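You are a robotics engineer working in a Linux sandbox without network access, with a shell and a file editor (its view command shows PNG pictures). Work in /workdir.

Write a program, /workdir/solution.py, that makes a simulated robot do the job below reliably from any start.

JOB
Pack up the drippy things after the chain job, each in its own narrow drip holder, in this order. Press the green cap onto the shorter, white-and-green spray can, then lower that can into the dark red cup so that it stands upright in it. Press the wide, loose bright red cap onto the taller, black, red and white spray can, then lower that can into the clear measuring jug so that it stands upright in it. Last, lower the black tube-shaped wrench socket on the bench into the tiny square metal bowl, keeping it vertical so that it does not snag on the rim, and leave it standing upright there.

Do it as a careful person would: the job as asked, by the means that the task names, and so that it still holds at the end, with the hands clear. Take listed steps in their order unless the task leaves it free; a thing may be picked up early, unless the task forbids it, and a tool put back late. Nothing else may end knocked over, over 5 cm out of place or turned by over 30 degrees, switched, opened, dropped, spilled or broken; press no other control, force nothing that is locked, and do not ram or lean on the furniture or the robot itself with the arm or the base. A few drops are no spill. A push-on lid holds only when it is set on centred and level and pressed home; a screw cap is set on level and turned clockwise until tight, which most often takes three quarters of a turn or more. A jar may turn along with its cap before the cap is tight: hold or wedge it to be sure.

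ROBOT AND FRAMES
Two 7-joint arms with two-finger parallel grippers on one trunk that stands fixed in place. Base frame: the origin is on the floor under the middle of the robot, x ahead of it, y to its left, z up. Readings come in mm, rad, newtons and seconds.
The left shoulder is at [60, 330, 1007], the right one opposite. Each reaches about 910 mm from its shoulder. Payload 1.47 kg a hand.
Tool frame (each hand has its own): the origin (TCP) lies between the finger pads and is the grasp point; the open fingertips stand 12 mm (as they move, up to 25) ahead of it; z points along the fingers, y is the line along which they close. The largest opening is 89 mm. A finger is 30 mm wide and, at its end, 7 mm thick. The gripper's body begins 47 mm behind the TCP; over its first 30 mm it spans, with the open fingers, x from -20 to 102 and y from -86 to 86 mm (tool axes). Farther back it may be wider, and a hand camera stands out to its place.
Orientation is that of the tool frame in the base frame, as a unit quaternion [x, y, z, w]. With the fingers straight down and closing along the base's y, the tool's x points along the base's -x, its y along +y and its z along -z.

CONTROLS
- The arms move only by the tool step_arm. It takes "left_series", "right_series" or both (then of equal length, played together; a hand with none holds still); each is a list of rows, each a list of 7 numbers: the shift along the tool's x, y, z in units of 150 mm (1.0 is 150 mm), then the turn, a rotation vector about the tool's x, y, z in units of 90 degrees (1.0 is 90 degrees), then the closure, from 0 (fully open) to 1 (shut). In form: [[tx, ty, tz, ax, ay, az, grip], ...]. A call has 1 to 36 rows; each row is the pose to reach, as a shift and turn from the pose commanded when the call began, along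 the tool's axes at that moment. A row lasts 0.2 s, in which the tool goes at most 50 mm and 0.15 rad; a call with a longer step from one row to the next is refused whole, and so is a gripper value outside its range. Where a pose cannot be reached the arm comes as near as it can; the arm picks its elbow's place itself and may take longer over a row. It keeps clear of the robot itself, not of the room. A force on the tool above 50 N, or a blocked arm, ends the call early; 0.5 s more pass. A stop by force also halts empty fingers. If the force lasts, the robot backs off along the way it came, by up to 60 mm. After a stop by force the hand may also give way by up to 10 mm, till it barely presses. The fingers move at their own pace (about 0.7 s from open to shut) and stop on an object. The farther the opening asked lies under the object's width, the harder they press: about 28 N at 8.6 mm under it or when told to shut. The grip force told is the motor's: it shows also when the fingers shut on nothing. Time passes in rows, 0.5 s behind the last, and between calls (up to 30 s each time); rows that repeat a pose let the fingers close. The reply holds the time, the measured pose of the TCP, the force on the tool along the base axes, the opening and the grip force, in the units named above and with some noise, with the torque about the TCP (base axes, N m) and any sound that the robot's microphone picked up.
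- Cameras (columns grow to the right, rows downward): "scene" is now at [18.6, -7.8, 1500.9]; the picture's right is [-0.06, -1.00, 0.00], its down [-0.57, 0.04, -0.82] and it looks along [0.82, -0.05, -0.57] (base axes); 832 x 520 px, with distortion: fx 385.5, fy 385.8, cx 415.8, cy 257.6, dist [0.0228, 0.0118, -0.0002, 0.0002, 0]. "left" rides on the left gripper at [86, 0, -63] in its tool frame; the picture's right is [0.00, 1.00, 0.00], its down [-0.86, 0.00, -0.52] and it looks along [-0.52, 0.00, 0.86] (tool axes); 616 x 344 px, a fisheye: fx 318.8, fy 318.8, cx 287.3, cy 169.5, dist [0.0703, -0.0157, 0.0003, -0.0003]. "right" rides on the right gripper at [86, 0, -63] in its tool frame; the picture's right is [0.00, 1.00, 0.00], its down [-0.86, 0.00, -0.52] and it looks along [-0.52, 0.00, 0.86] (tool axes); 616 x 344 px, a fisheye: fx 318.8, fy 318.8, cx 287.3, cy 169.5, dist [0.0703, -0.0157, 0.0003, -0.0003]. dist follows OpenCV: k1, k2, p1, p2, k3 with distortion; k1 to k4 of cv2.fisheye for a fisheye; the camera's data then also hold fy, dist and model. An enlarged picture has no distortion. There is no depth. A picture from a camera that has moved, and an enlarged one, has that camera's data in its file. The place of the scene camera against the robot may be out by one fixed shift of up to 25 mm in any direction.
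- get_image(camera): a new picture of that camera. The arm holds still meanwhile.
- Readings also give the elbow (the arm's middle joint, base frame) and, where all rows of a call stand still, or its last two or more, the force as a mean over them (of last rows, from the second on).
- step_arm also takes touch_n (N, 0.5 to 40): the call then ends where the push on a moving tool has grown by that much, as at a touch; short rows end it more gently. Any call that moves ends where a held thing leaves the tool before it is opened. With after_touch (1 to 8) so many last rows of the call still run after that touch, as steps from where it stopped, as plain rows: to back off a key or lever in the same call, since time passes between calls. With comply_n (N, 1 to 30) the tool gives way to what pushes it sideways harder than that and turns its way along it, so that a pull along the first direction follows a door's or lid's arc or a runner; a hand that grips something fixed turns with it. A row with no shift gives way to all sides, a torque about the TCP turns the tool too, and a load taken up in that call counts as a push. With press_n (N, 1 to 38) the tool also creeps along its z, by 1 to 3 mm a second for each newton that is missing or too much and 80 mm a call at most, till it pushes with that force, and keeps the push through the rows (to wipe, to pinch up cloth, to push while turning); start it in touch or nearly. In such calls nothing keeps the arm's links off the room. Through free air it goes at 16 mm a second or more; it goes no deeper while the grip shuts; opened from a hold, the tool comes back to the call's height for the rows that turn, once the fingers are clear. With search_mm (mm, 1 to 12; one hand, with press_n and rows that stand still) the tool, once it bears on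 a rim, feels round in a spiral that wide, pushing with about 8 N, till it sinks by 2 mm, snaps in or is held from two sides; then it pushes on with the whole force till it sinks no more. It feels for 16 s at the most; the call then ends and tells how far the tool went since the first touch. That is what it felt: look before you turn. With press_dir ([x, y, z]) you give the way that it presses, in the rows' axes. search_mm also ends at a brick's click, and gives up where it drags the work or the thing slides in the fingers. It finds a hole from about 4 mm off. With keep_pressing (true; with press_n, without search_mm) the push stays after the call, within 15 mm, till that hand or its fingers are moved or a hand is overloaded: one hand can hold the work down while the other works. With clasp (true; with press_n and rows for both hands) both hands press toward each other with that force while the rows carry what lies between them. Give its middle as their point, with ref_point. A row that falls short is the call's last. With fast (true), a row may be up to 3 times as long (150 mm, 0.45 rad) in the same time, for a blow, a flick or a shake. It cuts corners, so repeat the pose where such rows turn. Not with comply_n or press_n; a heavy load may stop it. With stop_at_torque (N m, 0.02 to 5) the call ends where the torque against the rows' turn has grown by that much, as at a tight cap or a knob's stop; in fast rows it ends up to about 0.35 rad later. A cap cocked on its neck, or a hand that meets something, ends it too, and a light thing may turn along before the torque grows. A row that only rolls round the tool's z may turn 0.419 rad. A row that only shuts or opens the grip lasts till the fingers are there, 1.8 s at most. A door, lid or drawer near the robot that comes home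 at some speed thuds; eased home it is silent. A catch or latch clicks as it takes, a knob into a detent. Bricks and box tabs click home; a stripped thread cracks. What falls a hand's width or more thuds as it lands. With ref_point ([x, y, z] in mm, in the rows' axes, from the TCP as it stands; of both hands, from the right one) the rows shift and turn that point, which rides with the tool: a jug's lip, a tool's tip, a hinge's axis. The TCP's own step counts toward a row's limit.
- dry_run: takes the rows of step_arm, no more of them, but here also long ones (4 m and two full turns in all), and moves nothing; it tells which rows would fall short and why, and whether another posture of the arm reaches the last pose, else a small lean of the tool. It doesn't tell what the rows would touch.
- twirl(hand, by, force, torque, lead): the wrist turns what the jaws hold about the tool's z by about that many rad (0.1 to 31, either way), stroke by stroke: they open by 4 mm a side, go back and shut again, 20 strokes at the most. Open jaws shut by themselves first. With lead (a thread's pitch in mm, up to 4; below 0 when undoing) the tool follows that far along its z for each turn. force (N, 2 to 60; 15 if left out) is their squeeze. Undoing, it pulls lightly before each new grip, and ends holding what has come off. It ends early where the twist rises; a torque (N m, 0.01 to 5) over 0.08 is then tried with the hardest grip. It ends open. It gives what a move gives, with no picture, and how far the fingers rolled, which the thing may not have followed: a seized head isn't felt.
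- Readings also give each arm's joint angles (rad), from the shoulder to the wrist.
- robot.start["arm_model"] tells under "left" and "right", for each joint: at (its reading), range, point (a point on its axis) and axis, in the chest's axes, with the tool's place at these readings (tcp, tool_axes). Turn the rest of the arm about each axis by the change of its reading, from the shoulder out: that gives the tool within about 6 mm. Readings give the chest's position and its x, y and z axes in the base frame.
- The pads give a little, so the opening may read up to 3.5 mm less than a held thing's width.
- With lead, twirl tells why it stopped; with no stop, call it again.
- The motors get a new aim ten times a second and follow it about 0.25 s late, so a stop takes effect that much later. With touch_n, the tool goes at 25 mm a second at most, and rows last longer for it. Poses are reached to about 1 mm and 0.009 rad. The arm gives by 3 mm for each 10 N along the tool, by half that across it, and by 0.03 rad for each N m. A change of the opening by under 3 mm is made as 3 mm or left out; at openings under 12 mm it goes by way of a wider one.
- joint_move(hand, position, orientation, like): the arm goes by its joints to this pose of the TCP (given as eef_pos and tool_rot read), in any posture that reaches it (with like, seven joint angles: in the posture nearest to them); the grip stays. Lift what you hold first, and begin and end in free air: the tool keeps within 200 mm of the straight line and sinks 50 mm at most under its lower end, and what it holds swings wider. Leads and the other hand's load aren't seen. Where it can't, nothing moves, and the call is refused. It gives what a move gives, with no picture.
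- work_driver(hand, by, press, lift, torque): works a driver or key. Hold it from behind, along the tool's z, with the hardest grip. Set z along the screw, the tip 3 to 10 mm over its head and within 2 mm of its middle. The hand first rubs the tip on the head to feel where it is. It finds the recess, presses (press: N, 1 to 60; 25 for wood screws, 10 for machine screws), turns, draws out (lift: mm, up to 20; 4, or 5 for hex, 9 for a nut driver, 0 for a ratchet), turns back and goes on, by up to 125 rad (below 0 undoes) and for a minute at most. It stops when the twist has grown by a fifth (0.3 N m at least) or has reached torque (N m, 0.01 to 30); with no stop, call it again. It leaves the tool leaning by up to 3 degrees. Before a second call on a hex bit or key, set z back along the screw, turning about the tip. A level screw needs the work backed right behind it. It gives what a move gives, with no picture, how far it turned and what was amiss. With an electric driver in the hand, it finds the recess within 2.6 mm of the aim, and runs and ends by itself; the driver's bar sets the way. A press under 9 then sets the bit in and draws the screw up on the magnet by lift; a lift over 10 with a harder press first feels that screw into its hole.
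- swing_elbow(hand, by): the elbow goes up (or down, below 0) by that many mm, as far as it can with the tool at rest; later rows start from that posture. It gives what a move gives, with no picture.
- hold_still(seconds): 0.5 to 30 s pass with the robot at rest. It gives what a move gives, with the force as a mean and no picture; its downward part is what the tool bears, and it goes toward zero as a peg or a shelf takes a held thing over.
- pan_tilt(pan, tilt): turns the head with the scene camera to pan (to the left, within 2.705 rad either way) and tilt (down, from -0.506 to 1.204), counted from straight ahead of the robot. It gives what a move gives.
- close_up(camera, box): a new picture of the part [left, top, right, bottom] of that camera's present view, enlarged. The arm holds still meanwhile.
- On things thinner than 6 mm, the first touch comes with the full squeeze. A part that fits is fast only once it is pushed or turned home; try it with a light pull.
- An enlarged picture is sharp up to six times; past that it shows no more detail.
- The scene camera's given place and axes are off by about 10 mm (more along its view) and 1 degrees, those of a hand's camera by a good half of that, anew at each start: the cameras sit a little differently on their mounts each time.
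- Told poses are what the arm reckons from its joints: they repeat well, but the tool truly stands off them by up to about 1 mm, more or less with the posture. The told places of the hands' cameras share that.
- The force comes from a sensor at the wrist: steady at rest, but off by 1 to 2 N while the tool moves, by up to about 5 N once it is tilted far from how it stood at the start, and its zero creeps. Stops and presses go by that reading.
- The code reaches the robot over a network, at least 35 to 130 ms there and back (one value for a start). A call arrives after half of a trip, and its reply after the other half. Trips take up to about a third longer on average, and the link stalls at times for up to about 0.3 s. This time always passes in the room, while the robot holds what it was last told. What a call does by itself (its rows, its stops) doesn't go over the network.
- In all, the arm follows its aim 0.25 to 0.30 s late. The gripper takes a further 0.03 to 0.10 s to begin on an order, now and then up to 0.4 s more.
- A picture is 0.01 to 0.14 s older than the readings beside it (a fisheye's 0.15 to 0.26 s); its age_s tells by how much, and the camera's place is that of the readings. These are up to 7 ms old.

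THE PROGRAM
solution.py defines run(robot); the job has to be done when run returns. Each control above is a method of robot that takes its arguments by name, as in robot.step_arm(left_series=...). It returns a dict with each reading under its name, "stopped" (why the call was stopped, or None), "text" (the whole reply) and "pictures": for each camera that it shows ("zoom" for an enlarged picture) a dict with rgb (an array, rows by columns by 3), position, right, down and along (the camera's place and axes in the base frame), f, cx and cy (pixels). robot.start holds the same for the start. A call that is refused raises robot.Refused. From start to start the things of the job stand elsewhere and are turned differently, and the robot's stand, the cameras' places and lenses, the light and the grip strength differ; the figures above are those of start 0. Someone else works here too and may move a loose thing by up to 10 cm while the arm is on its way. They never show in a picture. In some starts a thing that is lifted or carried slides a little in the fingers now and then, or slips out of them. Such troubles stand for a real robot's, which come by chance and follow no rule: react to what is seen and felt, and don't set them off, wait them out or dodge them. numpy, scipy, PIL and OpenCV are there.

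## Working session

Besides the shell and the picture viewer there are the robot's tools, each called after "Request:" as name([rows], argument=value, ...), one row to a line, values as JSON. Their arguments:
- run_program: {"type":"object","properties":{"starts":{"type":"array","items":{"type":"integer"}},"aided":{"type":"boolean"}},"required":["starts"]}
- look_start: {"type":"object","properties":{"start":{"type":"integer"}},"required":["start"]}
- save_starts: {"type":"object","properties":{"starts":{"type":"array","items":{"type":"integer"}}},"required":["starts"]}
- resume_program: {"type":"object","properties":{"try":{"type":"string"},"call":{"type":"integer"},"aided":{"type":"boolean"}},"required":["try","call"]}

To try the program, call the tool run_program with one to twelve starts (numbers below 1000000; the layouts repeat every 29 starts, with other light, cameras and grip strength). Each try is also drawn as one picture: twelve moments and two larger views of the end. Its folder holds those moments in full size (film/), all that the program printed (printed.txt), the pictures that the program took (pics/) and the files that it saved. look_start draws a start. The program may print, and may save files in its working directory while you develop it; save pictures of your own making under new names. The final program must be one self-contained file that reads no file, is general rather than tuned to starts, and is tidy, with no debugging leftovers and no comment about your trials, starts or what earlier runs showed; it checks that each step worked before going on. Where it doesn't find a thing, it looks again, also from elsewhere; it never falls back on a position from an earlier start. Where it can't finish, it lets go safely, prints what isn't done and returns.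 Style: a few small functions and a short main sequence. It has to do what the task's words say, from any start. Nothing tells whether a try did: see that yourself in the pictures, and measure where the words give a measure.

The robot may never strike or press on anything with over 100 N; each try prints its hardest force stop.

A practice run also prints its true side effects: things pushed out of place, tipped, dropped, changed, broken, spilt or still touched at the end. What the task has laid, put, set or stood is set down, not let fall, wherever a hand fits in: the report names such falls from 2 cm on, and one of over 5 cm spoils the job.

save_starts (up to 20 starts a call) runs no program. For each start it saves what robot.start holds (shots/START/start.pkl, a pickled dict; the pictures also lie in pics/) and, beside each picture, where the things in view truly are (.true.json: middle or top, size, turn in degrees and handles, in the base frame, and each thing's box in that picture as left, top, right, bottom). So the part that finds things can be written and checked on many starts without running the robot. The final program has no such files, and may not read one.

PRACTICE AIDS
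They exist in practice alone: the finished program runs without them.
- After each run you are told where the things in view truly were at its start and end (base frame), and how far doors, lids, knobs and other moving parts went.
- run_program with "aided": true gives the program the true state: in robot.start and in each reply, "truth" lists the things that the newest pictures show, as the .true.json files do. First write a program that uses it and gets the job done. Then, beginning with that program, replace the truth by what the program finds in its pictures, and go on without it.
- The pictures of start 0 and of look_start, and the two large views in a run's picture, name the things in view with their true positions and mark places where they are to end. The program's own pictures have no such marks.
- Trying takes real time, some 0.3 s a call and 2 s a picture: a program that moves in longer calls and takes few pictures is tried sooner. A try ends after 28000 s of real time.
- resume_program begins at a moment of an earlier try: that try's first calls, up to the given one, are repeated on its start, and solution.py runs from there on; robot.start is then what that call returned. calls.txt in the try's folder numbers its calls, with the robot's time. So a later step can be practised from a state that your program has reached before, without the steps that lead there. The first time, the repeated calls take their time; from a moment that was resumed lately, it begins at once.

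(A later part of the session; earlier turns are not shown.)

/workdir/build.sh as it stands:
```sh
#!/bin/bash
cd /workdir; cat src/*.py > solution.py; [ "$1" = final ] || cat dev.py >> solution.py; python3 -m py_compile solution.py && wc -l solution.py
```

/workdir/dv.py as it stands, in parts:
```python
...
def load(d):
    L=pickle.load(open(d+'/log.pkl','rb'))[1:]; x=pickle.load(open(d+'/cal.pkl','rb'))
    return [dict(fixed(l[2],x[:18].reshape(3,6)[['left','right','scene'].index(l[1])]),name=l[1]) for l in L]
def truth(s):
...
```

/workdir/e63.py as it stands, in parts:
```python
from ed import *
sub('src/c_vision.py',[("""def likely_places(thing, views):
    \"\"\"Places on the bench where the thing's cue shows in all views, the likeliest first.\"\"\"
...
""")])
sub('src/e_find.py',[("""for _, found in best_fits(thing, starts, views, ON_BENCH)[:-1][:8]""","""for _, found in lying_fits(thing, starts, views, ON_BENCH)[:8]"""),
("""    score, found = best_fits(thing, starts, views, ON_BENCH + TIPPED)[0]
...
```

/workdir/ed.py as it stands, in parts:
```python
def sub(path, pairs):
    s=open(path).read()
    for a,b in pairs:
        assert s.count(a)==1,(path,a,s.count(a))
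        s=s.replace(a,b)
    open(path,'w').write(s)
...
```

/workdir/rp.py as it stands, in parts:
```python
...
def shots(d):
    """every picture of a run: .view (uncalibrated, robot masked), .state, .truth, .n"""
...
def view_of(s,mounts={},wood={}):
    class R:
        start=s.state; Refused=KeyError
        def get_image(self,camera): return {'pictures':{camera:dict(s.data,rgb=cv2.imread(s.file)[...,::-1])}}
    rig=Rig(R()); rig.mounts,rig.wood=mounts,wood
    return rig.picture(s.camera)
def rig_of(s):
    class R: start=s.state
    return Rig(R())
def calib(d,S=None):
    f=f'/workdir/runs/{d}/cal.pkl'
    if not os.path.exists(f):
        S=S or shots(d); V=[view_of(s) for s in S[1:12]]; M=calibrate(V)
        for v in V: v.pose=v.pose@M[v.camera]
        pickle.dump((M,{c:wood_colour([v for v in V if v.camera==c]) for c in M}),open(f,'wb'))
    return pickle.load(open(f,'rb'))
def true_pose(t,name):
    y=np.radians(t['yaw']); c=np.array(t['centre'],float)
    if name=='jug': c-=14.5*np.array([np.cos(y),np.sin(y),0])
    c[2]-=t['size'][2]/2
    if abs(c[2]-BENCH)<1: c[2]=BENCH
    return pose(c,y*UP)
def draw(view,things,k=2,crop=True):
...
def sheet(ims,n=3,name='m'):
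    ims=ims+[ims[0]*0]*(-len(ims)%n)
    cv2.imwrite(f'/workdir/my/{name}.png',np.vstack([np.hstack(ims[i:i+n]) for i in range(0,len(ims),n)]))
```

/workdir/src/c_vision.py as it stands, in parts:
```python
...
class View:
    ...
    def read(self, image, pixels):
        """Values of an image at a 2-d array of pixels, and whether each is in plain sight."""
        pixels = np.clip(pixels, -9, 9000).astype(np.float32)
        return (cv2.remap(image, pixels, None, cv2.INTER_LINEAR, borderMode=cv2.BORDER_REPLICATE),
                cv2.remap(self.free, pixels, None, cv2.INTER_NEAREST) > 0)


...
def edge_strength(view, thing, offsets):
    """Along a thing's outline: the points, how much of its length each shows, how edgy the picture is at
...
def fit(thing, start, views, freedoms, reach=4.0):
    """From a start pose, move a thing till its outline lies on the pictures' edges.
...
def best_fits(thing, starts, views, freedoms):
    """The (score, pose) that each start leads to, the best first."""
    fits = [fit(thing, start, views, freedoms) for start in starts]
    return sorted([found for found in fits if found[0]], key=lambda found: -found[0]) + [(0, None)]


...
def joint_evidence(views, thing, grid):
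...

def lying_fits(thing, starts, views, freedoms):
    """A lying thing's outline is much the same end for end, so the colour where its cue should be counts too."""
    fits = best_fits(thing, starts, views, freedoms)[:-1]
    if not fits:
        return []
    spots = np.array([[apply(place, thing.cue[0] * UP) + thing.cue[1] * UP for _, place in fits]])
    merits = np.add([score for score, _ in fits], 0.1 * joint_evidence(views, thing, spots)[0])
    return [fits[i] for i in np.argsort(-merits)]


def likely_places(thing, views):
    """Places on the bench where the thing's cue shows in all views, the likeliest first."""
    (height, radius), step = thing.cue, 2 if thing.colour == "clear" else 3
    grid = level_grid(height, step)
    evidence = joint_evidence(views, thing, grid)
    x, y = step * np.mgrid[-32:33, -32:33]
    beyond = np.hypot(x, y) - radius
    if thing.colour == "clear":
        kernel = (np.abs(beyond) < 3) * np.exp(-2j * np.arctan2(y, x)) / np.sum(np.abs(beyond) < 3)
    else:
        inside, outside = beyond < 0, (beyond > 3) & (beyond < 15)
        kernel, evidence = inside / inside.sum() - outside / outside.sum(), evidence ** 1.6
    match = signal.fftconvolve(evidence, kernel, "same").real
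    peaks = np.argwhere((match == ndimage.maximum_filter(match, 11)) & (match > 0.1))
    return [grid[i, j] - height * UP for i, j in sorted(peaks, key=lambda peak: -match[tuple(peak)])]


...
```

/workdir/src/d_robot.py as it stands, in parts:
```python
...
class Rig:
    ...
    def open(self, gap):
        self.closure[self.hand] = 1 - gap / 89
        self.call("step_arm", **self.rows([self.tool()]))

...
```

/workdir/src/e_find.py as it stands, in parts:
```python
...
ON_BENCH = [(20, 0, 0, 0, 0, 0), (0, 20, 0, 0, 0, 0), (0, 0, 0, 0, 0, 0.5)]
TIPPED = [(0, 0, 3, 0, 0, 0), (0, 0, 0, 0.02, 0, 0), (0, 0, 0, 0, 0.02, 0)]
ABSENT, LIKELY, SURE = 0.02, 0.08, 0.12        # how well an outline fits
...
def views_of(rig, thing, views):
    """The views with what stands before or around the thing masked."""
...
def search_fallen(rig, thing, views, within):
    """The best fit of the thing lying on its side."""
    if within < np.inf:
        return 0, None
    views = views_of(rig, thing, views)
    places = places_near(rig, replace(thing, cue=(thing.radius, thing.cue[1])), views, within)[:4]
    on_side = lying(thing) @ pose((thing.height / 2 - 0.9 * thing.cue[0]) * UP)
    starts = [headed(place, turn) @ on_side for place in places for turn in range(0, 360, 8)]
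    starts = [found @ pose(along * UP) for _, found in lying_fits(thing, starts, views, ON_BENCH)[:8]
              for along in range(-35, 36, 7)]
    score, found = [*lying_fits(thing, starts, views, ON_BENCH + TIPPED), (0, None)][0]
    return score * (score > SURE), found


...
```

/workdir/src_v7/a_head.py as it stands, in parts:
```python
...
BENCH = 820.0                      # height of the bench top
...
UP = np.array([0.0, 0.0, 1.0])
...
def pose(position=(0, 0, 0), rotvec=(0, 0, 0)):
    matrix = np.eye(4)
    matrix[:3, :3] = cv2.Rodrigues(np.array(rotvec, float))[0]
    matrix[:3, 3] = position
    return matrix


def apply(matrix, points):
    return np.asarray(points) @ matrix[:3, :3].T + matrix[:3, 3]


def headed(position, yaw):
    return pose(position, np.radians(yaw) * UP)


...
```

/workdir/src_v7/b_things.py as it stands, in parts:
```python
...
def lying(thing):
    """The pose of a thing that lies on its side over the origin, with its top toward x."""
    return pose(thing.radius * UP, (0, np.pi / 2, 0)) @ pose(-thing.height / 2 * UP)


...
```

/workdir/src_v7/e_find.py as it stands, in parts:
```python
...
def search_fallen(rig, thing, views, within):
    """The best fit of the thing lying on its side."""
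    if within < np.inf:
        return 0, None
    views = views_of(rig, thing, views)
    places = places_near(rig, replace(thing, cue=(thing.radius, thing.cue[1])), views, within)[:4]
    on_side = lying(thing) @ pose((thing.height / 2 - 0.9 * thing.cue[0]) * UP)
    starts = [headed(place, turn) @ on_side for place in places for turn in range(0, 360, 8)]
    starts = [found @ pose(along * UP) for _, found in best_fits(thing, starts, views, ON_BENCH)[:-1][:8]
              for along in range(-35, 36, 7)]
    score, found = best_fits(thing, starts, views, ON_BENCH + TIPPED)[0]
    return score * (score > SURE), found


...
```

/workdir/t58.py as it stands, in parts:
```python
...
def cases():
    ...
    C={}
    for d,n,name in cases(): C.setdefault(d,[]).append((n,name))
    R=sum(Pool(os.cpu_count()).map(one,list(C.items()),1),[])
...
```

```bash
cd /workdir && grep -c . /tmp/bash_jobs.1000/0f492723418d/stdout; grep '<<<' /tmp/bash_jobs.1000/0f492723418d/stdout; grep 045 /tmp/bash_jobs.1000/0f492723418d/stdout
```

```text
154
('020_start1', 327, 'tall can', True) (0.18, 1.2, -58) (0.0, 161.8, 122) <<<
('020_start22', 132, 'short can', True) (0.25, 1.3, 62) (0.17, 13.2, -118) <<<
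('020_start27', 296, 'tall can', True) (0.0, 891.3, 0) (0.0, 895.3, 0) <<<
('020_start27', 329, 'tall can', True) (0, None, None) (0, None, None) <<<
('020_start27', 362, 'tall can', True) (0, None, None) (0, None, None) <<<
('020_start27', 395, 'tall can', True) (0.0, 888.5, 0) (0.0, 925.6, 89) <<<
('020_start27', 428, 'tall can', True) (0.0, 887.8, 0) (0.0, 887.8, 0) <<<
('020_start27', 469, 'tall can', True) (0, None, None) (0, None, None) <<<
('020_start27', 502, 'tall can', True) (0.0, 891.1, 0) (0.0, 891.1, 0) <<<
('020_start27', 535, 'tall can', True) (0.0, 887.7, 0) (0.0, 887.7, 0) <<<
('020_start27', 576, 'tall can', True) (0, None, None) (0, None, None) <<<
('020_start27', 609, 'tall can', True) (0.0, 891.1, 0) (0.0, 891.1, 0) <<<
('020_start27', 642, 'tall can', True) (0, None, None) (0, None, None) <<<
('020_start27', 683, 'tall can', True) (0, None, None) (0, None, None) <<<
('020_start27', 716, 'tall can', True) (0.0, 891.3, 0) (0.0, 891.3, 0) <<<
('020_start27', 749, 'tall can', True) (0, None, None) (0, None, None) <<<
('020_start27', 790, 'tall can', True) (0, None, None) (0, None, None) <<<
('020_start27', 823, 'tall can', True) (0.0, 891.2, 0) (0.0, 891.2, 0) <<<
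('020_start27', 856, 'tall can', True) (0.0, 887.2, 0) (0.0, 887.2, 0) <<<
('020_start27', 897, 'tall can', True) (0, None, None) (0, None, None) <<<
('020_start27', 930, 'tall can', True) (0.0, 891.4, 0) (0.0, 891.4, 0) <<<
('020_start27', 963, 'tall can', True) (0.0, 886.9, 0) (0.0, 886.9, 0) <<<
('020_start27', 1004, 'tall can', True) (0, None, None) (0, None, None) <<<
('020_start27', 1037, 'tall can', True) (0.0, 891.2, 0) (0.0, 891.2, 0) <<<
('020_start27', 1070, 'tall can', True) (0, None, None) (0, None, None) <<<
('020_start27', 1111, 'tall can', True) (0, None, None) (0, None, None) <<<
('020_start27', 1144, 'tall can', True) (0.0, 891.2, 0) (0.0, 891.2, 0) <<<
('020_start27', 1177, 'tall can', True) (0.0, 887.1, 0) (0.0, 887.1, 0) <<<
('020_start27', 1218, 'tall can', True) (0, None, None) (0, None, None) <<<
('020_start27', 1251, 'tall can', True) (0.0, 891.2, 0) (0.0, 891.2, 0) <<<
('020_start27', 1284, 'tall can', True) (0, None, None) (0, None, None) <<<
('020_start27', 1325, 'tall can', True) (0, None, None) (0, None, None) <<<
('020_start27', 1358, 'tall can', True) (0.0, 891.3, 0) (0.0, 891.3, 0) <<<
('020_start27', 1391, 'tall can', True) (0, None, None) (0, None, None) <<<
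('020_start27', 1432, 'tall can', True) (0, None, None) (0, None, None) <<<
('020_start27', 1465, 'tall can', True) (0.0, 891.4, 0) (0.0, 891.4, 0) <<<
('020_start4', 282, 'tall can', True) (0.21, 0.6, -73) (0.0, 163.6, 110) <<<
('022_start14', 314, 'tall can', True) (0.14, 2.4, -64) (0.0, 164.0, 119) <<<
('023_start1', 326, 'tall can', True) (0.2, 1.1, -71) (0.0, 162.3, 113) <<<
('026_start0', 92, 'green cap', False) (0, None, None) (0, None, None) <<<
('026_start0', 125, 'green cap', False) (0, None, None) (0, None, None) <<<
('026_start0', 158, 'green cap', False) (0, None, None) (0, None, None) <<<
('026_start0', 191, 'green cap', False) (0, None, None) (0, None, None) <<<
('026_start0', 224, 'green cap', False) (0, None, None) (0, None, None) <<<
('026_start0', 257, 'green cap', False) (0, None, None) (0, None, None) <<<
('026_start0', 290, 'green cap', False) (0, None, None) (0, None, None) <<<
('026_start0', 323, 'green cap', False) (0, None, None) (0, None, None) <<<
('026_start0', 356, 'green cap', False) (0, None, None) (0, None, None) <<<
('026_start0', 389, 'green cap', False) (0, None, None) (0, None, None) <<<
('026_start0', 422, 'green cap', False) (0, None, None) (0, None, None) <<<
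('026_start0', 455, 'green cap', False) (0, None, None) (0, None, None) <<<
('026_start0', 488, 'green cap', False) (0, None, None) (0, None, None) <<<
('026_start0', 521, 'green cap', False) (0, None, None) (0, None, None) <<<
('026_start0', 554, 'green cap', False) (0, None, None) (0, None, None) <<<
('026_start0', 587, 'green cap', False) (0, None, None) (0, None, None) <<<
('026_start0', 620, 'green cap', False) (0, None, None) (0, None, None) <<<
('026_start0', 653, 'green cap', False) (0, None, None) (0, None, None) <<<
('026_start0', 686, 'green cap', False) (0, None, None) (0, None, None) <<<
('026_start0', 719, 'green cap', False) (0, None, None) (0, None, None) <<<
('026_start0', 752, 'green cap', False) (0, None, None) (0, None, None) <<<
('026_start12', 92, 'green cap', False) (0.0, 8.6, 158) (0.0, 32.9, -76) <<<
('026_start12', 125, 'green cap', False) (0.0, 0.9, -176) (0.0, 17.0, 109) <<<
('026_start12', 158, 'green cap', False) (0.0, 1.5, -177) (0.0, 5.4, -178) <<<
('026_start12', 191, 'green cap', False) (0.0, 58.0, -75) (0.0, 2.8, -176) <<<
('026_start12', 224, 'green cap', False) (0.0, 2.4, -177) (0.0, 32.4, -76) <<<
('026_start12', 323, 'green cap', False) (0.0, 1.1, -177) (0.0, 16.8, 108) <<<
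('026_start12', 356, 'green cap', False) (0.0, 3.6, -177) (0.0, 11.0, 179) <<<
('026_start12', 422, 'green cap', False) (0.0, 2.8, -177) (0.0, 18.1, 106) <<<
('026_start12', 521, 'green cap', False) (0.0, 1.8, -177) (0.0, 18.3, 110) <<<
('026_start12', 554, 'green cap', False) (0.0, 2.7, -177) (0.0, 11.2, 179) <<<
('026_start12', 620, 'green cap', False) (0.0, 1.9, -177) (0.0, 18.5, 110) <<<
('026_start12', 653, 'green cap', False) (0.0, 2.4, -177) (0.0, 11.2, 179) <<<
('026_start12', 686, 'green cap', False) (0.0, 31.4, 106) (0.0, 31.4, 106) <<<
('026_start12', 719, 'green cap', False) (0.0, 2.0, -177) (0.0, 19.2, 111) <<<
('028_start116', 130, 'short can', True) (0.23, 1.8, -4) (0.15, 14.4, 176) <<<
('030_start5', 131, 'short can', True) (0.2, 2.1, 36) (0.0, 8.3, -144) <<<
('030_start5', 247, 'short can', True) (0.23, 1.5, -42) (0.15, 13.0, 138) <<<
('031_start0', 313, 'tall can', True) (0.15, 1.4, -88) (0.0, 160.3, 98) <<<
('031_start1', 146, 'short can', True) (0, None, None) (0, None, None) <<<
('031_start1', 179, 'short can', True) (0.0, 1301.6, 81) (-0.0, 1245.7, -171) <<<
('031_start1', 212, 'short can', True) (0, None, None) (0, None, None) <<<
('031_start1', 245, 'short can', True) (0, None, None) (0, None, None) <<<
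('031_start1', 278, 'short can', True) (0.0, 1313.4, 82) (0.0, 1251.1, -179) <<<
('031_start1', 311, 'short can', True) (0, None, None) (0, None, None) <<<
('031_start1', 344, 'short can', True) (0, None, None) (0, None, None) <<<
('031_start14', 235, 'short can', True) (0.25, 0.5, -33) (0.17, 11.8, 147) <<<
('031_start14', 280, 'short can', True) (0.24, 0.7, -33) (0.16, 12.6, 147) <<<
('031_start14', 550, 'tall can', True) (0.0, 1123.7, 0) (0.0, 1186.4, 90) <<<
('031_start14', 583, 'tall can', True) (0.0, 1122.9, 0) (0.0, 1122.9, 0) <<<
('031_start14', 616, 'tall can', True) (0, None, None) (0, None, None) <<<
('031_start14', 649, 'tall can', True) (0.0, 1193.8, 89) (0.0, 1186.7, 90) <<<
('031_start14', 682, 'tall can', True) (0.0, 1122.9, 0) (0.0, 1122.9, 0) <<<
('031_start14', 715, 'tall can', True) (0, None, None) (0, None, None) <<<
('031_start14', 748, 'tall can', True) (0.0, 1186.6, 90) (0.0, 1186.6, 90) <<<
('031_start4', 316, 'tall can', True) (0.0, 833.2, 0) (0.0, 833.2, 0) <<<
('031_start4', 349, 'tall can', True) (0, None, None) (0, None, None) <<<
('031_start4', 382, 'tall can', True) (0, None, None) (0, None, None) <<<
('031_start4', 415, 'tall can', True) (0.0, 832.8, 0) (0.0, 832.8, 0) <<<
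('031_start4', 448, 'tall can', True) (0, None, None) (0, None, None) <<<
('031_start4', 481, 'tall can', True) (0, None, None) (0, None, None) <<<
('031_start4', 514, 'tall can', True) (0.0, 833.5, 0) (0.0, 833.5, 0) <<<
('031_start6', 145, 'short can', True) (0.26, 1.6, 78) (0.17, 10.6, -102) <<<
('031_start6', 311, 'tall can', True) (0.18, 0.7, -91) (0.0, 163.4, 96) <<<
('036_start7', 455, 'red cap', False) (0.0, 53.7, 143) (0.0, 58.0, 63) <<<
('042_start7', 141, 'short can', True) (0.27, 0.4, -9) (0.16, 12.2, 170) <<<
('045_start116', 145, 'short can', True) (0.24, 1.6, -2) (0.16, 14.2, 178) <<<
('045_start218', 217, 'short can', True) (0.28, 94.4, -169) (0.25, 0.6, 11) <<<
('045_start116', 145, 'short can', True) (0.24, 1.6, -2) (0.16, 14.2, 178) <<<
('045_start116', 195, 'short can', True) (0.22, 1.6, 0) (0.22, 1.6, 0) 
('045_start218', 217, 'short can', True) (0.28, 94.4, -169) (0.25, 0.6, 11) <<<
('045_start226', 160, 'short can', True) (0.27, 2.1, 30) (0.27, 2.1, 30) 
```

```bash
cd /workdir && cat > e64.py <<'E'
from ed import *
s=open('src/c_vision.py').read()
a,b=s.index('def lying_fits('),s.index('def likely_places(')
s=s[:a]+'''def right_way_round(thing, fits, views):
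    """Of the fits of a lying thing, whose outline is much the same end for end, the best that also has
    the colour where its cue should be."""
    spots = np.array([[apply(place, thing.cue[0] * UP) + thing.cue[1] * UP for _, place in fits]])
    return fits[np.argmax(np.add([score for score, _ in fits], 0.07 * joint_evidence(views, thing, spots)[0]))]


'''+s[b:]
open('src/c_vision.py','w').write(s)
sub('src/e_find.py',[("""for _, found in lying_fits(thing, starts, views, ON_BENCH)[:8]""","""for _, found in best_fits(thing, starts, views, ON_BENCH)[:-1][:8]"""),
("""    score, found = [*lying_fits(thing, starts, views, ON_BENCH + TIPPED), (0, None)][0]
    return score * (score > SURE), found
""","""    fits = [found for found in best_fits(thing, starts, views, ON_BENCH + TIPPED) if found[0] > SURE]
    return right_way_round(thing, fits, views) if fits else (0, None)
""")])
sub('t58.py',[("    for d,n,name in cases(): C.setdefault(d,[]).append((n,name))","    for d,n,name,_,sc,e,_ in pickle.load(open('my/old58.pkl','rb')):\n        if sc>0: C.setdefault(d,[]).append((n,name))")])
E
python e64.py; ./build.sh; time python t58.py my/new58.pkl; python - <<'E'
import pickle
A,B=[pickle.load(open(f'my/{k}58.pkl','rb')) for k in('old','new')]
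A=[a for a in A if a[4]>0]
for a,b in zip(A,B):
    if (a[5] or 99)>4 or (b[5] or 99)>4 or abs((a[6] or 0)-(b[6] or 0))>10: print(a[:4],a[4:],b[4:])
print(len(A),len(B),max(b[5] for b in B))
E
```

```text
1514 solution.py
53
('045_start218', 217, 'short can', True) (0.28, 94.4, -169) (0.25, 0.6, 11)
53 53 2.8
real	9m12.511s
user	17m53.793s
sys	0m4.231s
```

```bash
cd /workdir && cat > t59.py <<'E'
from rp import *
ims=[]
for d,n,name in (('026_start12',92,'green cap'),('026_start12',125,'green cap'),('036_start7',455,'red cap')):
    S=shots(d); M,W=calib(d,S); V=[s for s in S if s.n<=n][-11:]; s=V[-1]; rig=rig_of(s); T=rig.things
    for k,t in T.items():
        if k in s.truth and s.truth[k]['tilt']<5: t.pose=true_pose(s.truth[k],k); t.missing=False
    th=T[name]; th.missing=True; tr=s.truth[name]; th.pose=pose(tr['centre']); print(d,n,tr)
    views=views_of(rig,th,[view_of(v,M,W) for v in V])
    R=best_fits(th,[headed((*tr['centre'][:2],BENCH),t)@lying(th) for t in range(0,360,10)],views,ON_BENCH+TIPPED)
    print([(round(r[0],2),round(replace(th,pose=r[1]).heading)) for r in R[:6]]); f=R[0][1]
    print([ (lambda r:None if r is None else round(r,2))(fit(th,f,[v],np.array(ON_BENCH)*.01)[0]) for v in views])
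    vis=[v for v in views if edge_strength(v,replace(th,pose=f),np.arange(-14,14.1,.25,np.float32))[1].sum()>15]
    row=[draw(v,[replace(th,pose=f)]) for v in vis[:4]]; ims+=row+[np.zeros((400,400,3),np.uint8)]*(4-len(row))
sheet(ims,4)
E
python t59.py
```

```text
026_start12 92 {'name': 'lid', 'centre': [1019.0, 229.0, 853.0], 'size': [66.0, 66.0, 46.0], 'yaw': -15.0, 'tilt': 90, 'foot_top_z': [806.0, 900.0]}
[(0.25, 72), (0.25, 72), (0.25, 72), (0.25, 72), (0.24, 72), (0.16, -107)]
[None, 0.27, 0.27, 0.02, None, 0.2, 0.24, None, None, 0.15, None]
026_start12 125 {'name': 'lid', 'centre': [1019.0, 229.0, 853.0], 'size': [66.0, 66.0, 46.0], 'yaw': -15.0, 'tilt': 90, 'foot_top_z': [806.0, 900.0]}
[(0.27, 72), (0.27, 72), (0.27, 72), (0.17, -108), (0.17, -108), (0.16, -108)]
[None, 0.28, 0.28, None, None, 0.14, None, None, None, None, None]
036_start7 455 {'name': 'lid', 'centre': [598.0, -551.0, 853.0], 'size': [66.0, 66.0, 51.0], 'yaw': 1.0, 'tilt': 90, 'foot_top_z': [819.0, 887.0]}
[(0.01, -111), (0.0, -73), (0.0, -115), (-0.0, -70), (-0.0, -87), (-0.01, 88)]
[-0.02, None, None, None, None, -0.1, None, 0.01, -0.07, -0.1, None]
```

View /workdir/my/m.png

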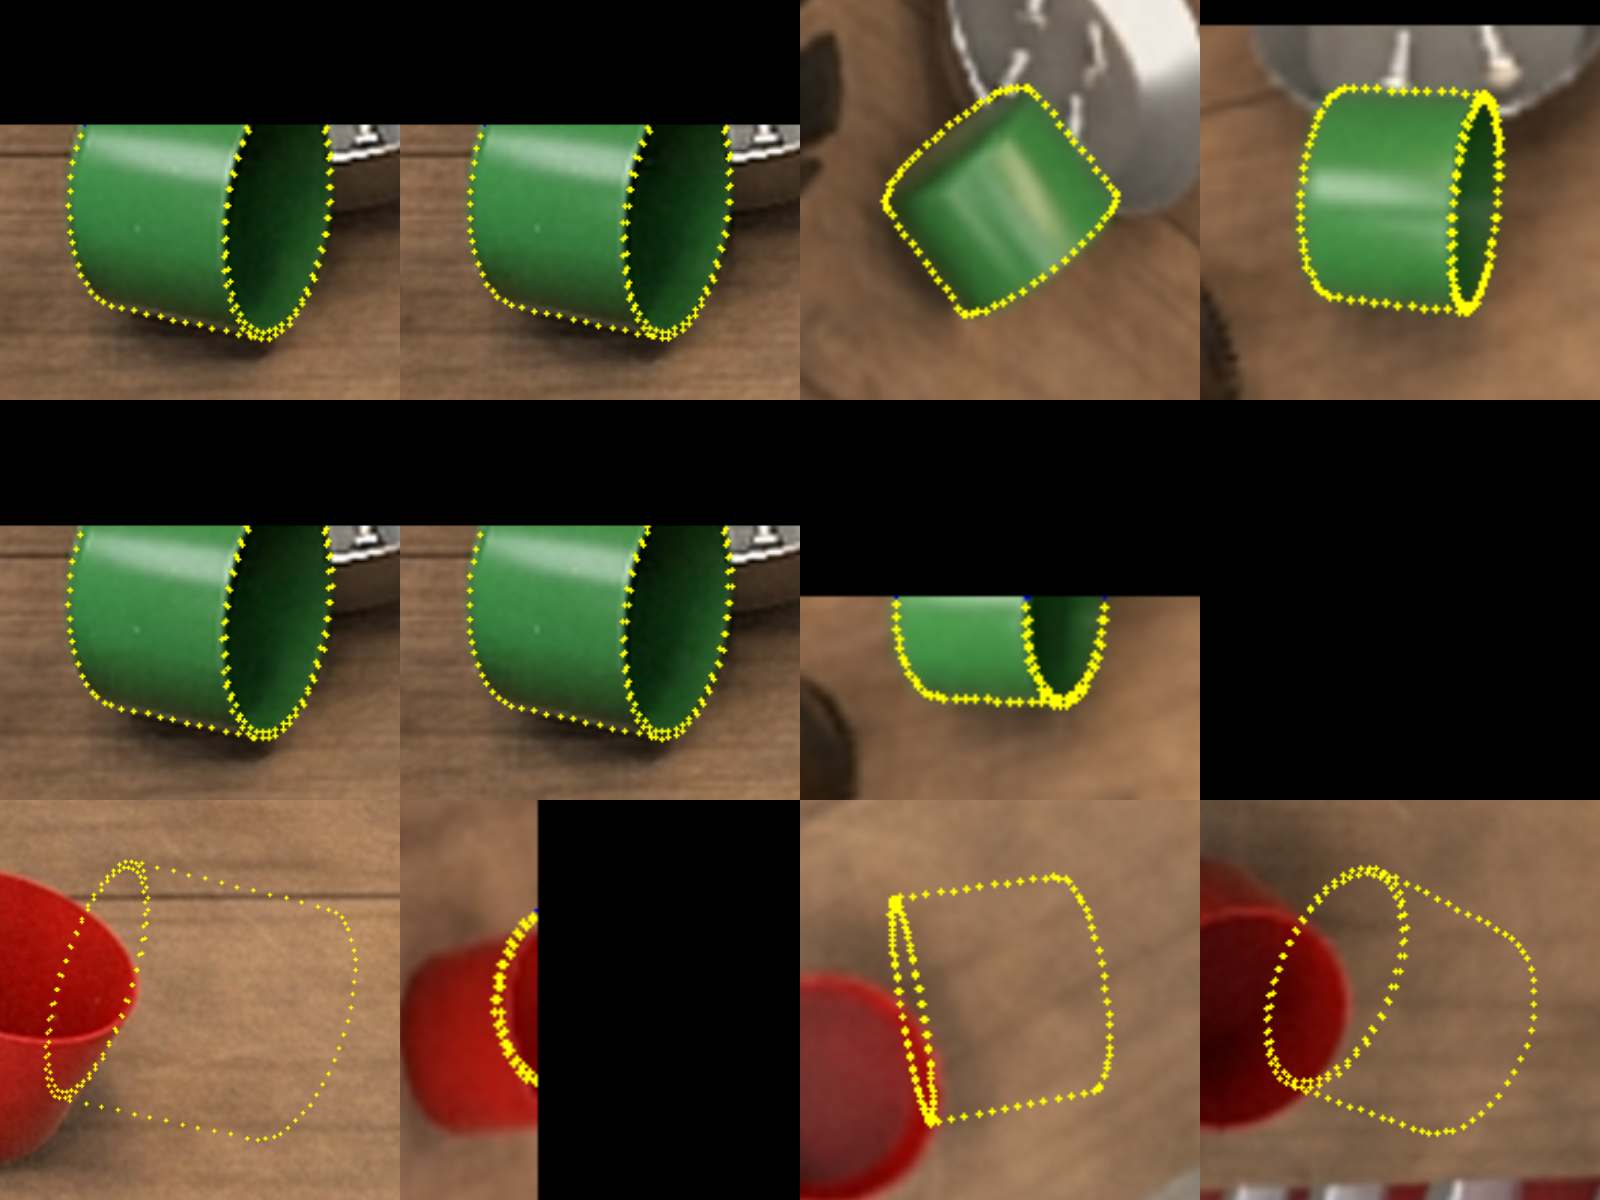

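```bash
cd /workdir && ./build.sh final && awk 'length>120' solution.py; rm -rf src_v8; cp -r src src_v8; cp solution.py my/solution_v8.py; python -m pyflakes solution.py 2>&1 | head
```

```text
1439 solution.py
python3.13: No module named pyflakes
```

Request:
run_program(starts=[248,249,250,251,252,253,254,255,256,257,258,259])

```text
start 248: the program ran to its end; ended at 455 s after 346 calls; force stops 0; side effects: none; picture: runs/046_start248/film.png
truly, at the start (base frame, mm): chain lube can middle [530.0, 232.0, 901.0], turned -127.0 degrees; dark red parts cup middle [812.0, 97.0, 843.0], turned -149.0 degrees; spray can middle [674.0, -277.0, 909.0], turned -91.0 degrees; measuring jug middle [636.0, 10.0, 892.0], turned 84.0 degrees; extra-large impact socket middle [657.0, 147.0, 840.0], turned 9.0 degrees; float bowl middle [526.0, -164.0, 832.0], turned -143.0 degrees
truly, at the end (base frame, mm): chain lube can middle [813.0, 97.0, 905.0], turned -176.0 degrees; dark red parts cup middle [812.0, 97.0, 843.0], turned -149.0 degrees; spray can middle [634.0, -5.0, 913.0], turned -72.0 degrees; measuring jug middle [636.0, 10.0, 892.0], turned 84.0 degrees; extra-large impact socket middle [524.0, -163.0, 844.0], turned 30.0 degrees; float bowl middle [526.0, -164.0, 832.0], turned -143.0 degrees
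truly, parts that move: right workbench drawer slides from 0 (shut) to 545 (open) mm: 0 at the start, 0 to 0 on the way, 0 at the end; left workbench drawer slides from 0 (shut) to 545 (open) mm: 0 at the start, 0 to 0 on the way, 0 at the end
the red cap has left the fingers

start 249: the program ran to its end; ended at 359 s after 272 calls; force stops 0; side effects: none; picture: runs/046_start249/film.png
truly, at the start (base frame, mm): chain lube can middle [683.0, 305.0, 901.0], turned -33.0 degrees; dark red parts cup middle [801.0, 143.0, 843.0], turned -144.0 degrees; spray can middle [697.0, -207.0, 909.0], turned 80.0 degrees; measuring jug middle [637.0, -53.0, 892.0], turned 170.0 degrees; extra-large impact socket middle [594.0, 234.0, 840.0], turned -47.0 degrees; float bowl middle [620.0, 65.0, 832.0], turned -76.0 degrees
truly, at the end (base frame, mm): chain lube can middle [803.0, 142.0, 905.0], turned -44.0 degrees; dark red parts cup middle [801.0, 143.0, 843.0], turned -144.0 degrees; spray can middle [652.0, -55.0, 913.0], turned 90.0 degrees; measuring jug middle [637.0, -53.0, 892.0], turned 170.0 degrees; extra-large impact socket middle [621.0, 66.0, 844.0], turned -57.0 degrees; float bowl middle [620.0, 65.0, 832.0], turned -76.0 degrees
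truly, parts that move: left workbench drawer slides from 0 (shut) to 545 (open) mm: 0 at the start, 0 to 0 on the way, 0 at the end; right workbench drawer slides from 0 (shut) to 545 (open) mm: 0 at the start, 0 to 0 on the way, 0 at the end

start 250: the program ran to its end; ended at 345 s after 271 calls; force stops 0; side effects: none; picture: runs/046_start250/film.png
truly, at the start (base frame, mm): chain lube can middle [506.0, 320.0, 901.0], turned -148.0 degrees; dark red parts cup middle [841.0, 176.0, 843.0], turned -166.0 degrees; spray can middle [633.0, -168.0, 909.0], turned 169.0 degrees; measuring jug middle [543.0, 10.0, 892.0], turned -115.0 degrees; extra-large impact socket middle [572.0, 179.0, 840.0], turned -108.0 degrees; float bowl middle [722.0, 117.0, 832.0], turned -125.0 degrees
truly, at the end (base frame, mm): chain lube can middle [841.0, 176.0, 905.0], turned -109.0 degrees; dark red parts cup middle [841.0, 176.0, 843.0], turned -166.0 degrees; spray can middle [549.0, 24.0, 913.0], turned 179.0 degrees; measuring jug middle [543.0, 10.0, 892.0], turned -114.0 degrees; extra-large impact socket middle [723.0, 117.0, 844.0], turned -108.0 degrees; float bowl middle [722.0, 117.0, 832.0], turned -125.0 degrees
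truly, parts that move: right workbench drawer slides from 0 (shut) to 545 (open) mm: 0 at the start, 0 to 0 on the way, 0 at the end; left workbench drawer slides from 0 (shut) to 545 (open) mm: 0 at the start, 0 to 0 on the way, 0 at the end

start 251: the program ran to its end; ended at 337 s after 253 calls; force stops 0; side effects: none; picture: runs/046_start251/film.png
truly, at the start (base frame, mm): chain lube can middle [678.0, 245.0, 901.0], turned 59.0 degrees; dark red parts cup middle [882.0, 118.0, 843.0], turned -95.0 degrees; spray can middle [546.0, -288.0, 909.0], turned -174.0 degrees; measuring jug middle [686.0, -191.0, 892.0], turned -4.0 degrees; extra-large impact socket middle [765.0, 30.0, 840.0], turned -96.0 degrees; float bowl middle [545.0, 165.0, 832.0], turned -127.0 degrees
truly, at the end (base frame, mm): chain lube can middle [882.0, 118.0, 905.0], turned 39.0 degrees; dark red parts cup middle [882.0, 118.0, 843.0], turned -95.0 degrees; spray can middle [673.0, -191.0, 913.0], turned -164.0 degrees; measuring jug middle [686.0, -191.0, 892.0], turned -4.0 degrees; extra-large impact socket middle [544.0, 165.0, 844.0], turned -96.0 degrees; float bowl middle [545.0, 165.0, 832.0], turned -127.0 degrees
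truly, parts that move: left workbench drawer slides from 0 (shut) to 545 (open) mm: 0 at the start, 0 to 0 on the way, 0 at the end; right workbench drawer slides from 0 (shut) to 545 (open) mm: 0 at the start, 0 to 0 on the way, 0 at the end

start 252: the program ran to its end; ended at 334 s after 255 calls; force stops 0; side effects: none; picture: runs/046_start252/film.png
truly, at the start (base frame, mm): chain lube can middle [678.0, 426.0, 901.0], turned 90.0 degrees; dark red parts cup middle [679.0, 245.0, 843.0], turned 104.0 degrees; spray can middle [635.0, -472.0, 909.0], turned 162.0 degrees; measuring jug middle [599.0, -194.0, 892.0], turned -105.0 degrees; extra-large impact socket middle [782.0, 3.0, 840.0], turned -6.0 degrees; float bowl middle [548.0, 199.0, 832.0], turned -14.0 degrees
truly, at the end (base frame, mm): chain lube can middle [679.0, 246.0, 905.0], turned 70.0 degrees; dark red parts cup middle [679.0, 245.0, 843.0], turned 104.0 degrees; spray can middle [604.0, -180.0, 913.0], turned -169.0 degrees; measuring jug middle [599.0, -194.0, 892.0], turned -105.0 degrees; extra-large impact socket middle [548.0, 199.0, 844.0], turned -6.0 degrees; float bowl middle [548.0, 199.0, 832.0], turned -14.0 degrees
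truly, parts that move: left workbench drawer slides from 0 (shut) to 545 (open) mm: 0 at the start, 0 to 0 on the way, 0 at the end; right workbench drawer slides from 0 (shut) to 545 (open) mm: 0 at the start, 0 to 0 on the way, 0 at the end

start 253: the program ran to its end; ended at 336 s after 254 calls; force stops 0; side effects: none; picture: runs/046_start253/film.png
truly, at the start (base frame, mm): chain lube can middle [573.0, 150.0, 901.0], turned 35.0 degrees; dark red parts cup middle [888.0, 76.0, 843.0], turned -167.0 degrees; spray can middle [606.0, -235.0, 909.0], turned 117.0 degrees; measuring jug middle [704.0, -95.0, 892.0], turned 0.0 degrees; extra-large impact socket middle [796.0, 51.0, 840.0], turned 161.0 degrees; float bowl middle [693.0, 256.0, 832.0], turned 82.0 degrees
truly, at the end (base frame, mm): chain lube can middle [891.0, 75.0, 905.0], turned 25.0 degrees; dark red parts cup middle [888.0, 76.0, 843.0], turned -167.0 degrees; spray can middle [690.0, -96.0, 913.0], turned 127.0 degrees; measuring jug middle [704.0, -95.0, 892.0], turned 0.0 degrees; extra-large impact socket middle [693.0, 256.0, 844.0], turned 151.0 degrees; float bowl middle [693.0, 256.0, 832.0], turned 82.0 degrees
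truly, parts that move: left workbench drawer slides from 0 (shut) to 545 (open) mm: 0 at the start, 0 to 0 on the way, 0 at the end; right workbench drawer slides from 0 (shut) to 545 (open) mm: 0 at the start, 0 to 0 on the way, 0 at the end

start 254: the program ran to its end; ended at 483 s after 352 calls; force stops 0; side effects: none; picture: runs/046_start254/film.png
truly, at the start (base frame, mm): chain lube can middle [611.0, 383.0, 901.0], turned 173.0 degrees; dark red parts cup middle [882.0, 85.0, 843.0], turned 177.0 degrees; spray can middle [649.0, -529.0, 909.0], turned -21.0 degrees; measuring jug middle [566.0, -176.0, 892.0], turned -105.0 degrees; extra-large impact socket middle [720.0, -27.0, 840.0], turned 78.0 degrees; float bowl middle [650.0, 81.0, 832.0], turned 87.0 degrees; lid middle [550.0, 300.0, 843.0], turned 0.0 degrees
truly, at the end (base frame, mm): chain lube can middle [883.0, 86.0, 905.0], turned 144.0 degrees; dark red parts cup middle [882.0, 85.0, 843.0], turned 177.0 degrees; spray can middle [570.0, -161.0, 913.0], turned 10.0 degrees; measuring jug middle [566.0, -176.0, 892.0], turned -104.0 degrees; extra-large impact socket middle [650.0, 81.0, 844.0], turned 87.0 degrees; float bowl middle [650.0, 81.0, 832.0], turned 87.0 degrees
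truly, parts that move: left workbench drawer slides from 0 (shut) to 545 (open) mm: 0 at the start, 0 to 0 on the way, 0 at the end; right workbench drawer slides from 0 (shut) to 545 (open) mm: 0 at the start, 0 to 0 on the way, 0 at the end
the short can has not come along
the tall can has left the fingers

start 255: the program ran to its end; ended at 374 s after 280 calls; force stops 0; side effects: none; picture: runs/046_start255/film.png
truly, at the start (base frame, mm): chain lube can middle [467.0, 218.0, 901.0], turned 97.0 degrees; dark red parts cup middle [757.0, 70.0, 843.0], turned 159.0 degrees; spray can middle [646.0, -396.0, 909.0], turned 104.0 degrees; measuring jug middle [591.0, -159.0, 892.0], turned 83.0 degrees; extra-large impact socket middle [481.0, 129.0, 840.0], turned -93.0 degrees; float bowl middle [618.0, 58.0, 832.0], turned 94.0 degrees
truly, at the end (base frame, mm): chain lube can middle [756.0, 71.0, 905.0], turned 56.0 degrees; dark red parts cup middle [757.0, 70.0, 843.0], turned 159.0 degrees; spray can middle [590.0, -173.0, 913.0], turned 135.0 degrees; measuring jug middle [591.0, -159.0, 892.0], turned 83.0 degrees; extra-large impact socket middle [618.0, 58.0, 844.0], turned -94.0 degrees; float bowl middle [618.0, 58.0, 832.0], turned 94.0 degrees
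truly, parts that move: left workbench drawer slides from 0 (shut) to 545 (open) mm: 0 at the start, 0 to 0 on the way, 0 at the end; right workbench drawer slides from 0 (shut) to 545 (open) mm: 0 at the start, 0 to 0 on the way, 0 at the end
no free way

start 256: the program ran to its end; ended at 341 s after 255 calls; force stops 0; side effects: none; picture: runs/046_start256/film.png
truly, at the start (base frame, mm): chain lube can middle [540.0, 247.0, 901.0], turned -131.0 degrees; dark red parts cup middle [683.0, 110.0, 843.0], turned 177.0 degrees; spray can middle [514.0, -497.0, 909.0], turned 107.0 degrees; measuring jug middle [584.0, -168.0, 892.0], turned -9.0 degrees; extra-large impact socket middle [662.0, 368.0, 840.0], turned 154.0 degrees; float bowl middle [448.0, -27.0, 832.0], turned 158.0 degrees
truly, at the end (base frame, mm): chain lube can middle [683.0, 111.0, 905.0], turned -151.0 degrees; dark red parts cup middle [683.0, 110.0, 843.0], turned 177.0 degrees; spray can middle [570.0, -167.0, 913.0], turned 147.0 degrees; measuring jug middle [584.0, -168.0, 892.0], turned -9.0 degrees; extra-large impact socket middle [447.0, -27.0, 844.0], turned 115.0 degrees; float bowl middle [448.0, -27.0, 832.0], turned 158.0 degrees
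truly, parts that move: left workbench drawer slides from 0 (shut) to 545 (open) mm: 0 at the start, 0 to 0 on the way, 0 at the end; right workbench drawer slides from 0 (shut) to 545 (open) mm: 0 at the start, 0 to 0 on the way, 0 at the end

start 257: the program ran to its end; ended at 353 s after 260 calls; force stops 0; side effects: none; picture: runs/046_start257/film.png
truly, at the start (base frame, mm): chain lube can middle [651.0, 62.0, 901.0], turned -92.0 degrees; dark red parts cup middle [781.0, -31.0, 843.0], turned 68.0 degrees; spray can middle [646.0, -443.0, 909.0], turned 91.0 degrees; measuring jug middle [563.0, -183.0, 892.0], turned -131.0 degrees; extra-large impact socket middle [541.0, 154.0, 840.0], turned 169.0 degrees; float bowl middle [616.0, 158.0, 832.0], turned -58.0 degrees
truly, at the end (base frame, mm): chain lube can middle [782.0, -32.0, 905.0], turned -103.0 degrees; dark red parts cup middle [781.0, -31.0, 843.0], turned 68.0 degrees; spray can middle [573.0, -171.0, 913.0], turned 121.0 degrees; measuring jug middle [563.0, -183.0, 892.0], turned -131.0 degrees; extra-large impact socket middle [617.0, 157.0, 844.0], turned 159.0 degrees; float bowl middle [616.0, 158.0, 832.0], turned -58.0 degrees
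truly, parts that move: left workbench drawer slides from 0 (shut) to 545 (open) mm: 0 at the start, 0 to 0 on the way, 0 at the end; right workbench drawer slides from 0 (shut) to 545 (open) mm: 0 at the start, 0 to 0 on the way, 0 at the end

start 258: the program ran to its end; ended at 556 s after 383 calls; force stops 0; side effects: spray paint/cap on the floor; picture: runs/046_start258/film.png
truly, at the start (base frame, mm): chain lube can middle [682.0, 237.0, 901.0], turned -143.0 degrees; dark red parts cup middle [706.0, 112.0, 843.0], turned -178.0 degrees; spray can middle [512.0, -165.0, 909.0], turned 106.0 degrees; measuring jug middle [558.0, 17.0, 892.0], turned -92.0 degrees; extra-large impact socket middle [491.0, 322.0, 840.0], turned -122.0 degrees; float bowl middle [594.0, 307.0, 832.0], turned -108.0 degrees
truly, at the end (base frame, mm): chain lube can middle [706.0, 111.0, 905.0], turned 167.0 degrees; dark red parts cup middle [706.0, 112.0, 843.0], turned -178.0 degrees; spray can middle [512.0, -165.0, 909.0], turned 106.0 degrees; measuring jug middle [558.0, 17.0, 892.0], turned -92.0 degrees; extra-large impact socket middle [491.0, 322.0, 840.0], turned -122.0 degrees; float bowl middle [594.0, 307.0, 832.0], turned -108.0 degrees
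truly, parts that move: right workbench drawer slides from 0 (shut) to 545 (open) mm: 0 at the start, 0 to 0 on the way, 0 at the end; left workbench drawer slides from 0 (shut) to 545 (open) mm: 0 at the start, 0 to 0 on the way, 0 at the end
the red cap has left the fingers
the red cap is not found
the red cap is not found
the red cap is not found
the red cap is not found
the red cap is not found
the red cap is not found
not done: red cap to tall can
not done: tall can to jug
not done: socket to bowl

start 259: the program ran to its end; ended at 367 s after 270 calls; force stops 0; side effects: none; picture: runs/046_start259/film.png
truly, at the start (base frame, mm): chain lube can middle [559.0, 186.0, 901.0], turned 1.0 degrees; dark red parts cup middle [830.0, 72.0, 843.0], turned -15.0 degrees; spray can middle [723.0, -204.0, 909.0], turned 50.0 degrees; measuring jug middle [532.0, -132.0, 892.0], turned -114.0 degrees; extra-large impact socket middle [666.0, 71.0, 840.0], turned 153.0 degrees; float bowl middle [669.0, 159.0, 832.0], turned -112.0 degrees
truly, at the end (base frame, mm): chain lube can middle [832.0, 73.0, 905.0], turned -8.0 degrees; dark red parts cup middle [830.0, 72.0, 843.0], turned -15.0 degrees; spray can middle [538.0, -120.0, 913.0], turned 59.0 degrees; measuring jug middle [532.0, -132.0, 892.0], turned -114.0 degrees; extra-large impact socket middle [669.0, 159.0, 844.0], turned 152.0 degrees; float bowl middle [669.0, 159.0, 832.0], turned -112.0 degrees
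truly, parts that move: left workbench drawer slides from 0 (shut) to 545 (open) mm: 0 at the start, 0 to 0 on the way, 0 at the end; right workbench drawer slides from 0 (shut) to 545 (open) mm: 0 at the start, 0 to 0 on the way, 0 at the end
```

```bash
cd /workdir && cmp solution.py my/solution_v8.py && cmp solution.py runs/046_start258/solution.py && echo same; ls runs/046_start258/pics | grep png | tr '\n' ' ' | cut -c1-1300; echo; sed -n 128,175p runs/046_start258/calls.txt | tr '\n' ';'
python - <<'E'
import cv2,numpy as np,glob
ims=[]
for s in range(248,260):
    f=sorted(glob.glob(f'runs/046_start{s}/film/11_*'))[0]; im=cv2.imread(f); h,w=im.shape[:2]
    c=cv2.resize(im[int(.18*h):int(.62*h),int(.3*w):int(.75*w)],(520,318),interpolation=cv2.INTER_CUBIC); cv2.putText(c,str(s),(5,22),0,.8,(0,255,255),2); ims.append(c)
cv2.imwrite('my/ends.png',np.vstack([np.hstack(ims[i:i+3]) for i in range(0,12,3)]))
E
```

```text
same
000_left.png 000_right.png 000_scene.png 005_scene.png 008_zoom.png 009_zoom.png 010_zoom.png 014_left.png 017_left.png 021_left.png 024_left.png 031_right.png 035_right.png 038_right.png 042_right.png 052_left.png 053_zoom.png 056_left.png 057_zoom.png 065_left.png 066_zoom.png 069_left.png 070_zoom.png 075_left.png 076_zoom.png 079_left.png 081_zoom.png 098_zoom.png 099_zoom.png 100_zoom.png 106_left.png 107_zoom.png 111_left.png 112_zoom.png 119_left.png 120_zoom.png 122_left.png 123_zoom.png 128_left.png 129_zoom.png 132_left.png 133_zoom.png 144_left.png 145_zoom.png 148_zoom.png 149_zoom.png 150_zoom.png 156_right.png 157_zoom.png 160_right.png 161_zoom.png 168_right.png 169_zoom.png 171_right.png 172_zoom.png 180_zoom.png 181_zoom.png 182_zoom.png 185_left.png 188_left.png 192_left.png 195_left.png 200_right.png 204_right.png 207_right.png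 210_right.png 216_zoom.png 217_zoom.png 218_zoom.png 221_left.png 224_left.png 227_left.png 231_left.png 236_right.png 239_right.png 242_right.png 246_right.png 251_zoom.png 252_zoom.png 253_zoom.png 256_left.png 260_left.png 263_left.png 266_left.png 272_right.png 275_right.png 278_right.png 281_right.png 287_zoom.png 288_zoom.png 289_zoom.png 292_left.png 295_left.png 298_left.png 302_left.png 307_right.png 310_right.png 313_right.png 

128 206.5 s step_arm;129 211.0 s step_arm;130 212.2 s hold_still;131 212.4 s get_image;132 212.5 s close_up;133 214.5 s step_arm;134 215.7 s hold_still;135 215.8 s get_image;136 216.0 s close_up;137 218.9 s step_arm;138 220.6 s step_arm;139 221.4 s step_arm;140 222.5 s step_arm;141 223.7 s hold_still;142 223.8 s get_image;143 224.0 s close_up;144 225.5 s hold_still;145 225.7 s get_image;146 225.8 s close_up;147 226.4 s dry_run;148 228.9 s step_arm;149 230.1 s step_arm;150 234.5 s step_arm;151 235.5 s joint_move;152 236.4 s joint_move;153 236.5 s close_up;154 236.7 s close_up;155 236.9 s close_up;156 239.2 s step_arm;157 240.3 s hold_still;158 240.5 s get_image;159 243.2 s step_arm;160 244.3 s hold_still;161 244.5 s get_image;162 246.6 s step_arm;163 247.7 s hold_still;164 247.8 s get_image;165 251.1 s step_arm;166 252.3 s hold_still;167 252.5 s get_image;168 255.8 s step_arm;169 257.1 s joint_move;170 259.2 s step_arm;171 260.4 s hold_still;172 260.5 s get_image;173 262.6 s step_arm;174 263.7 s hold_still;175 263.9 s get_image;
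```

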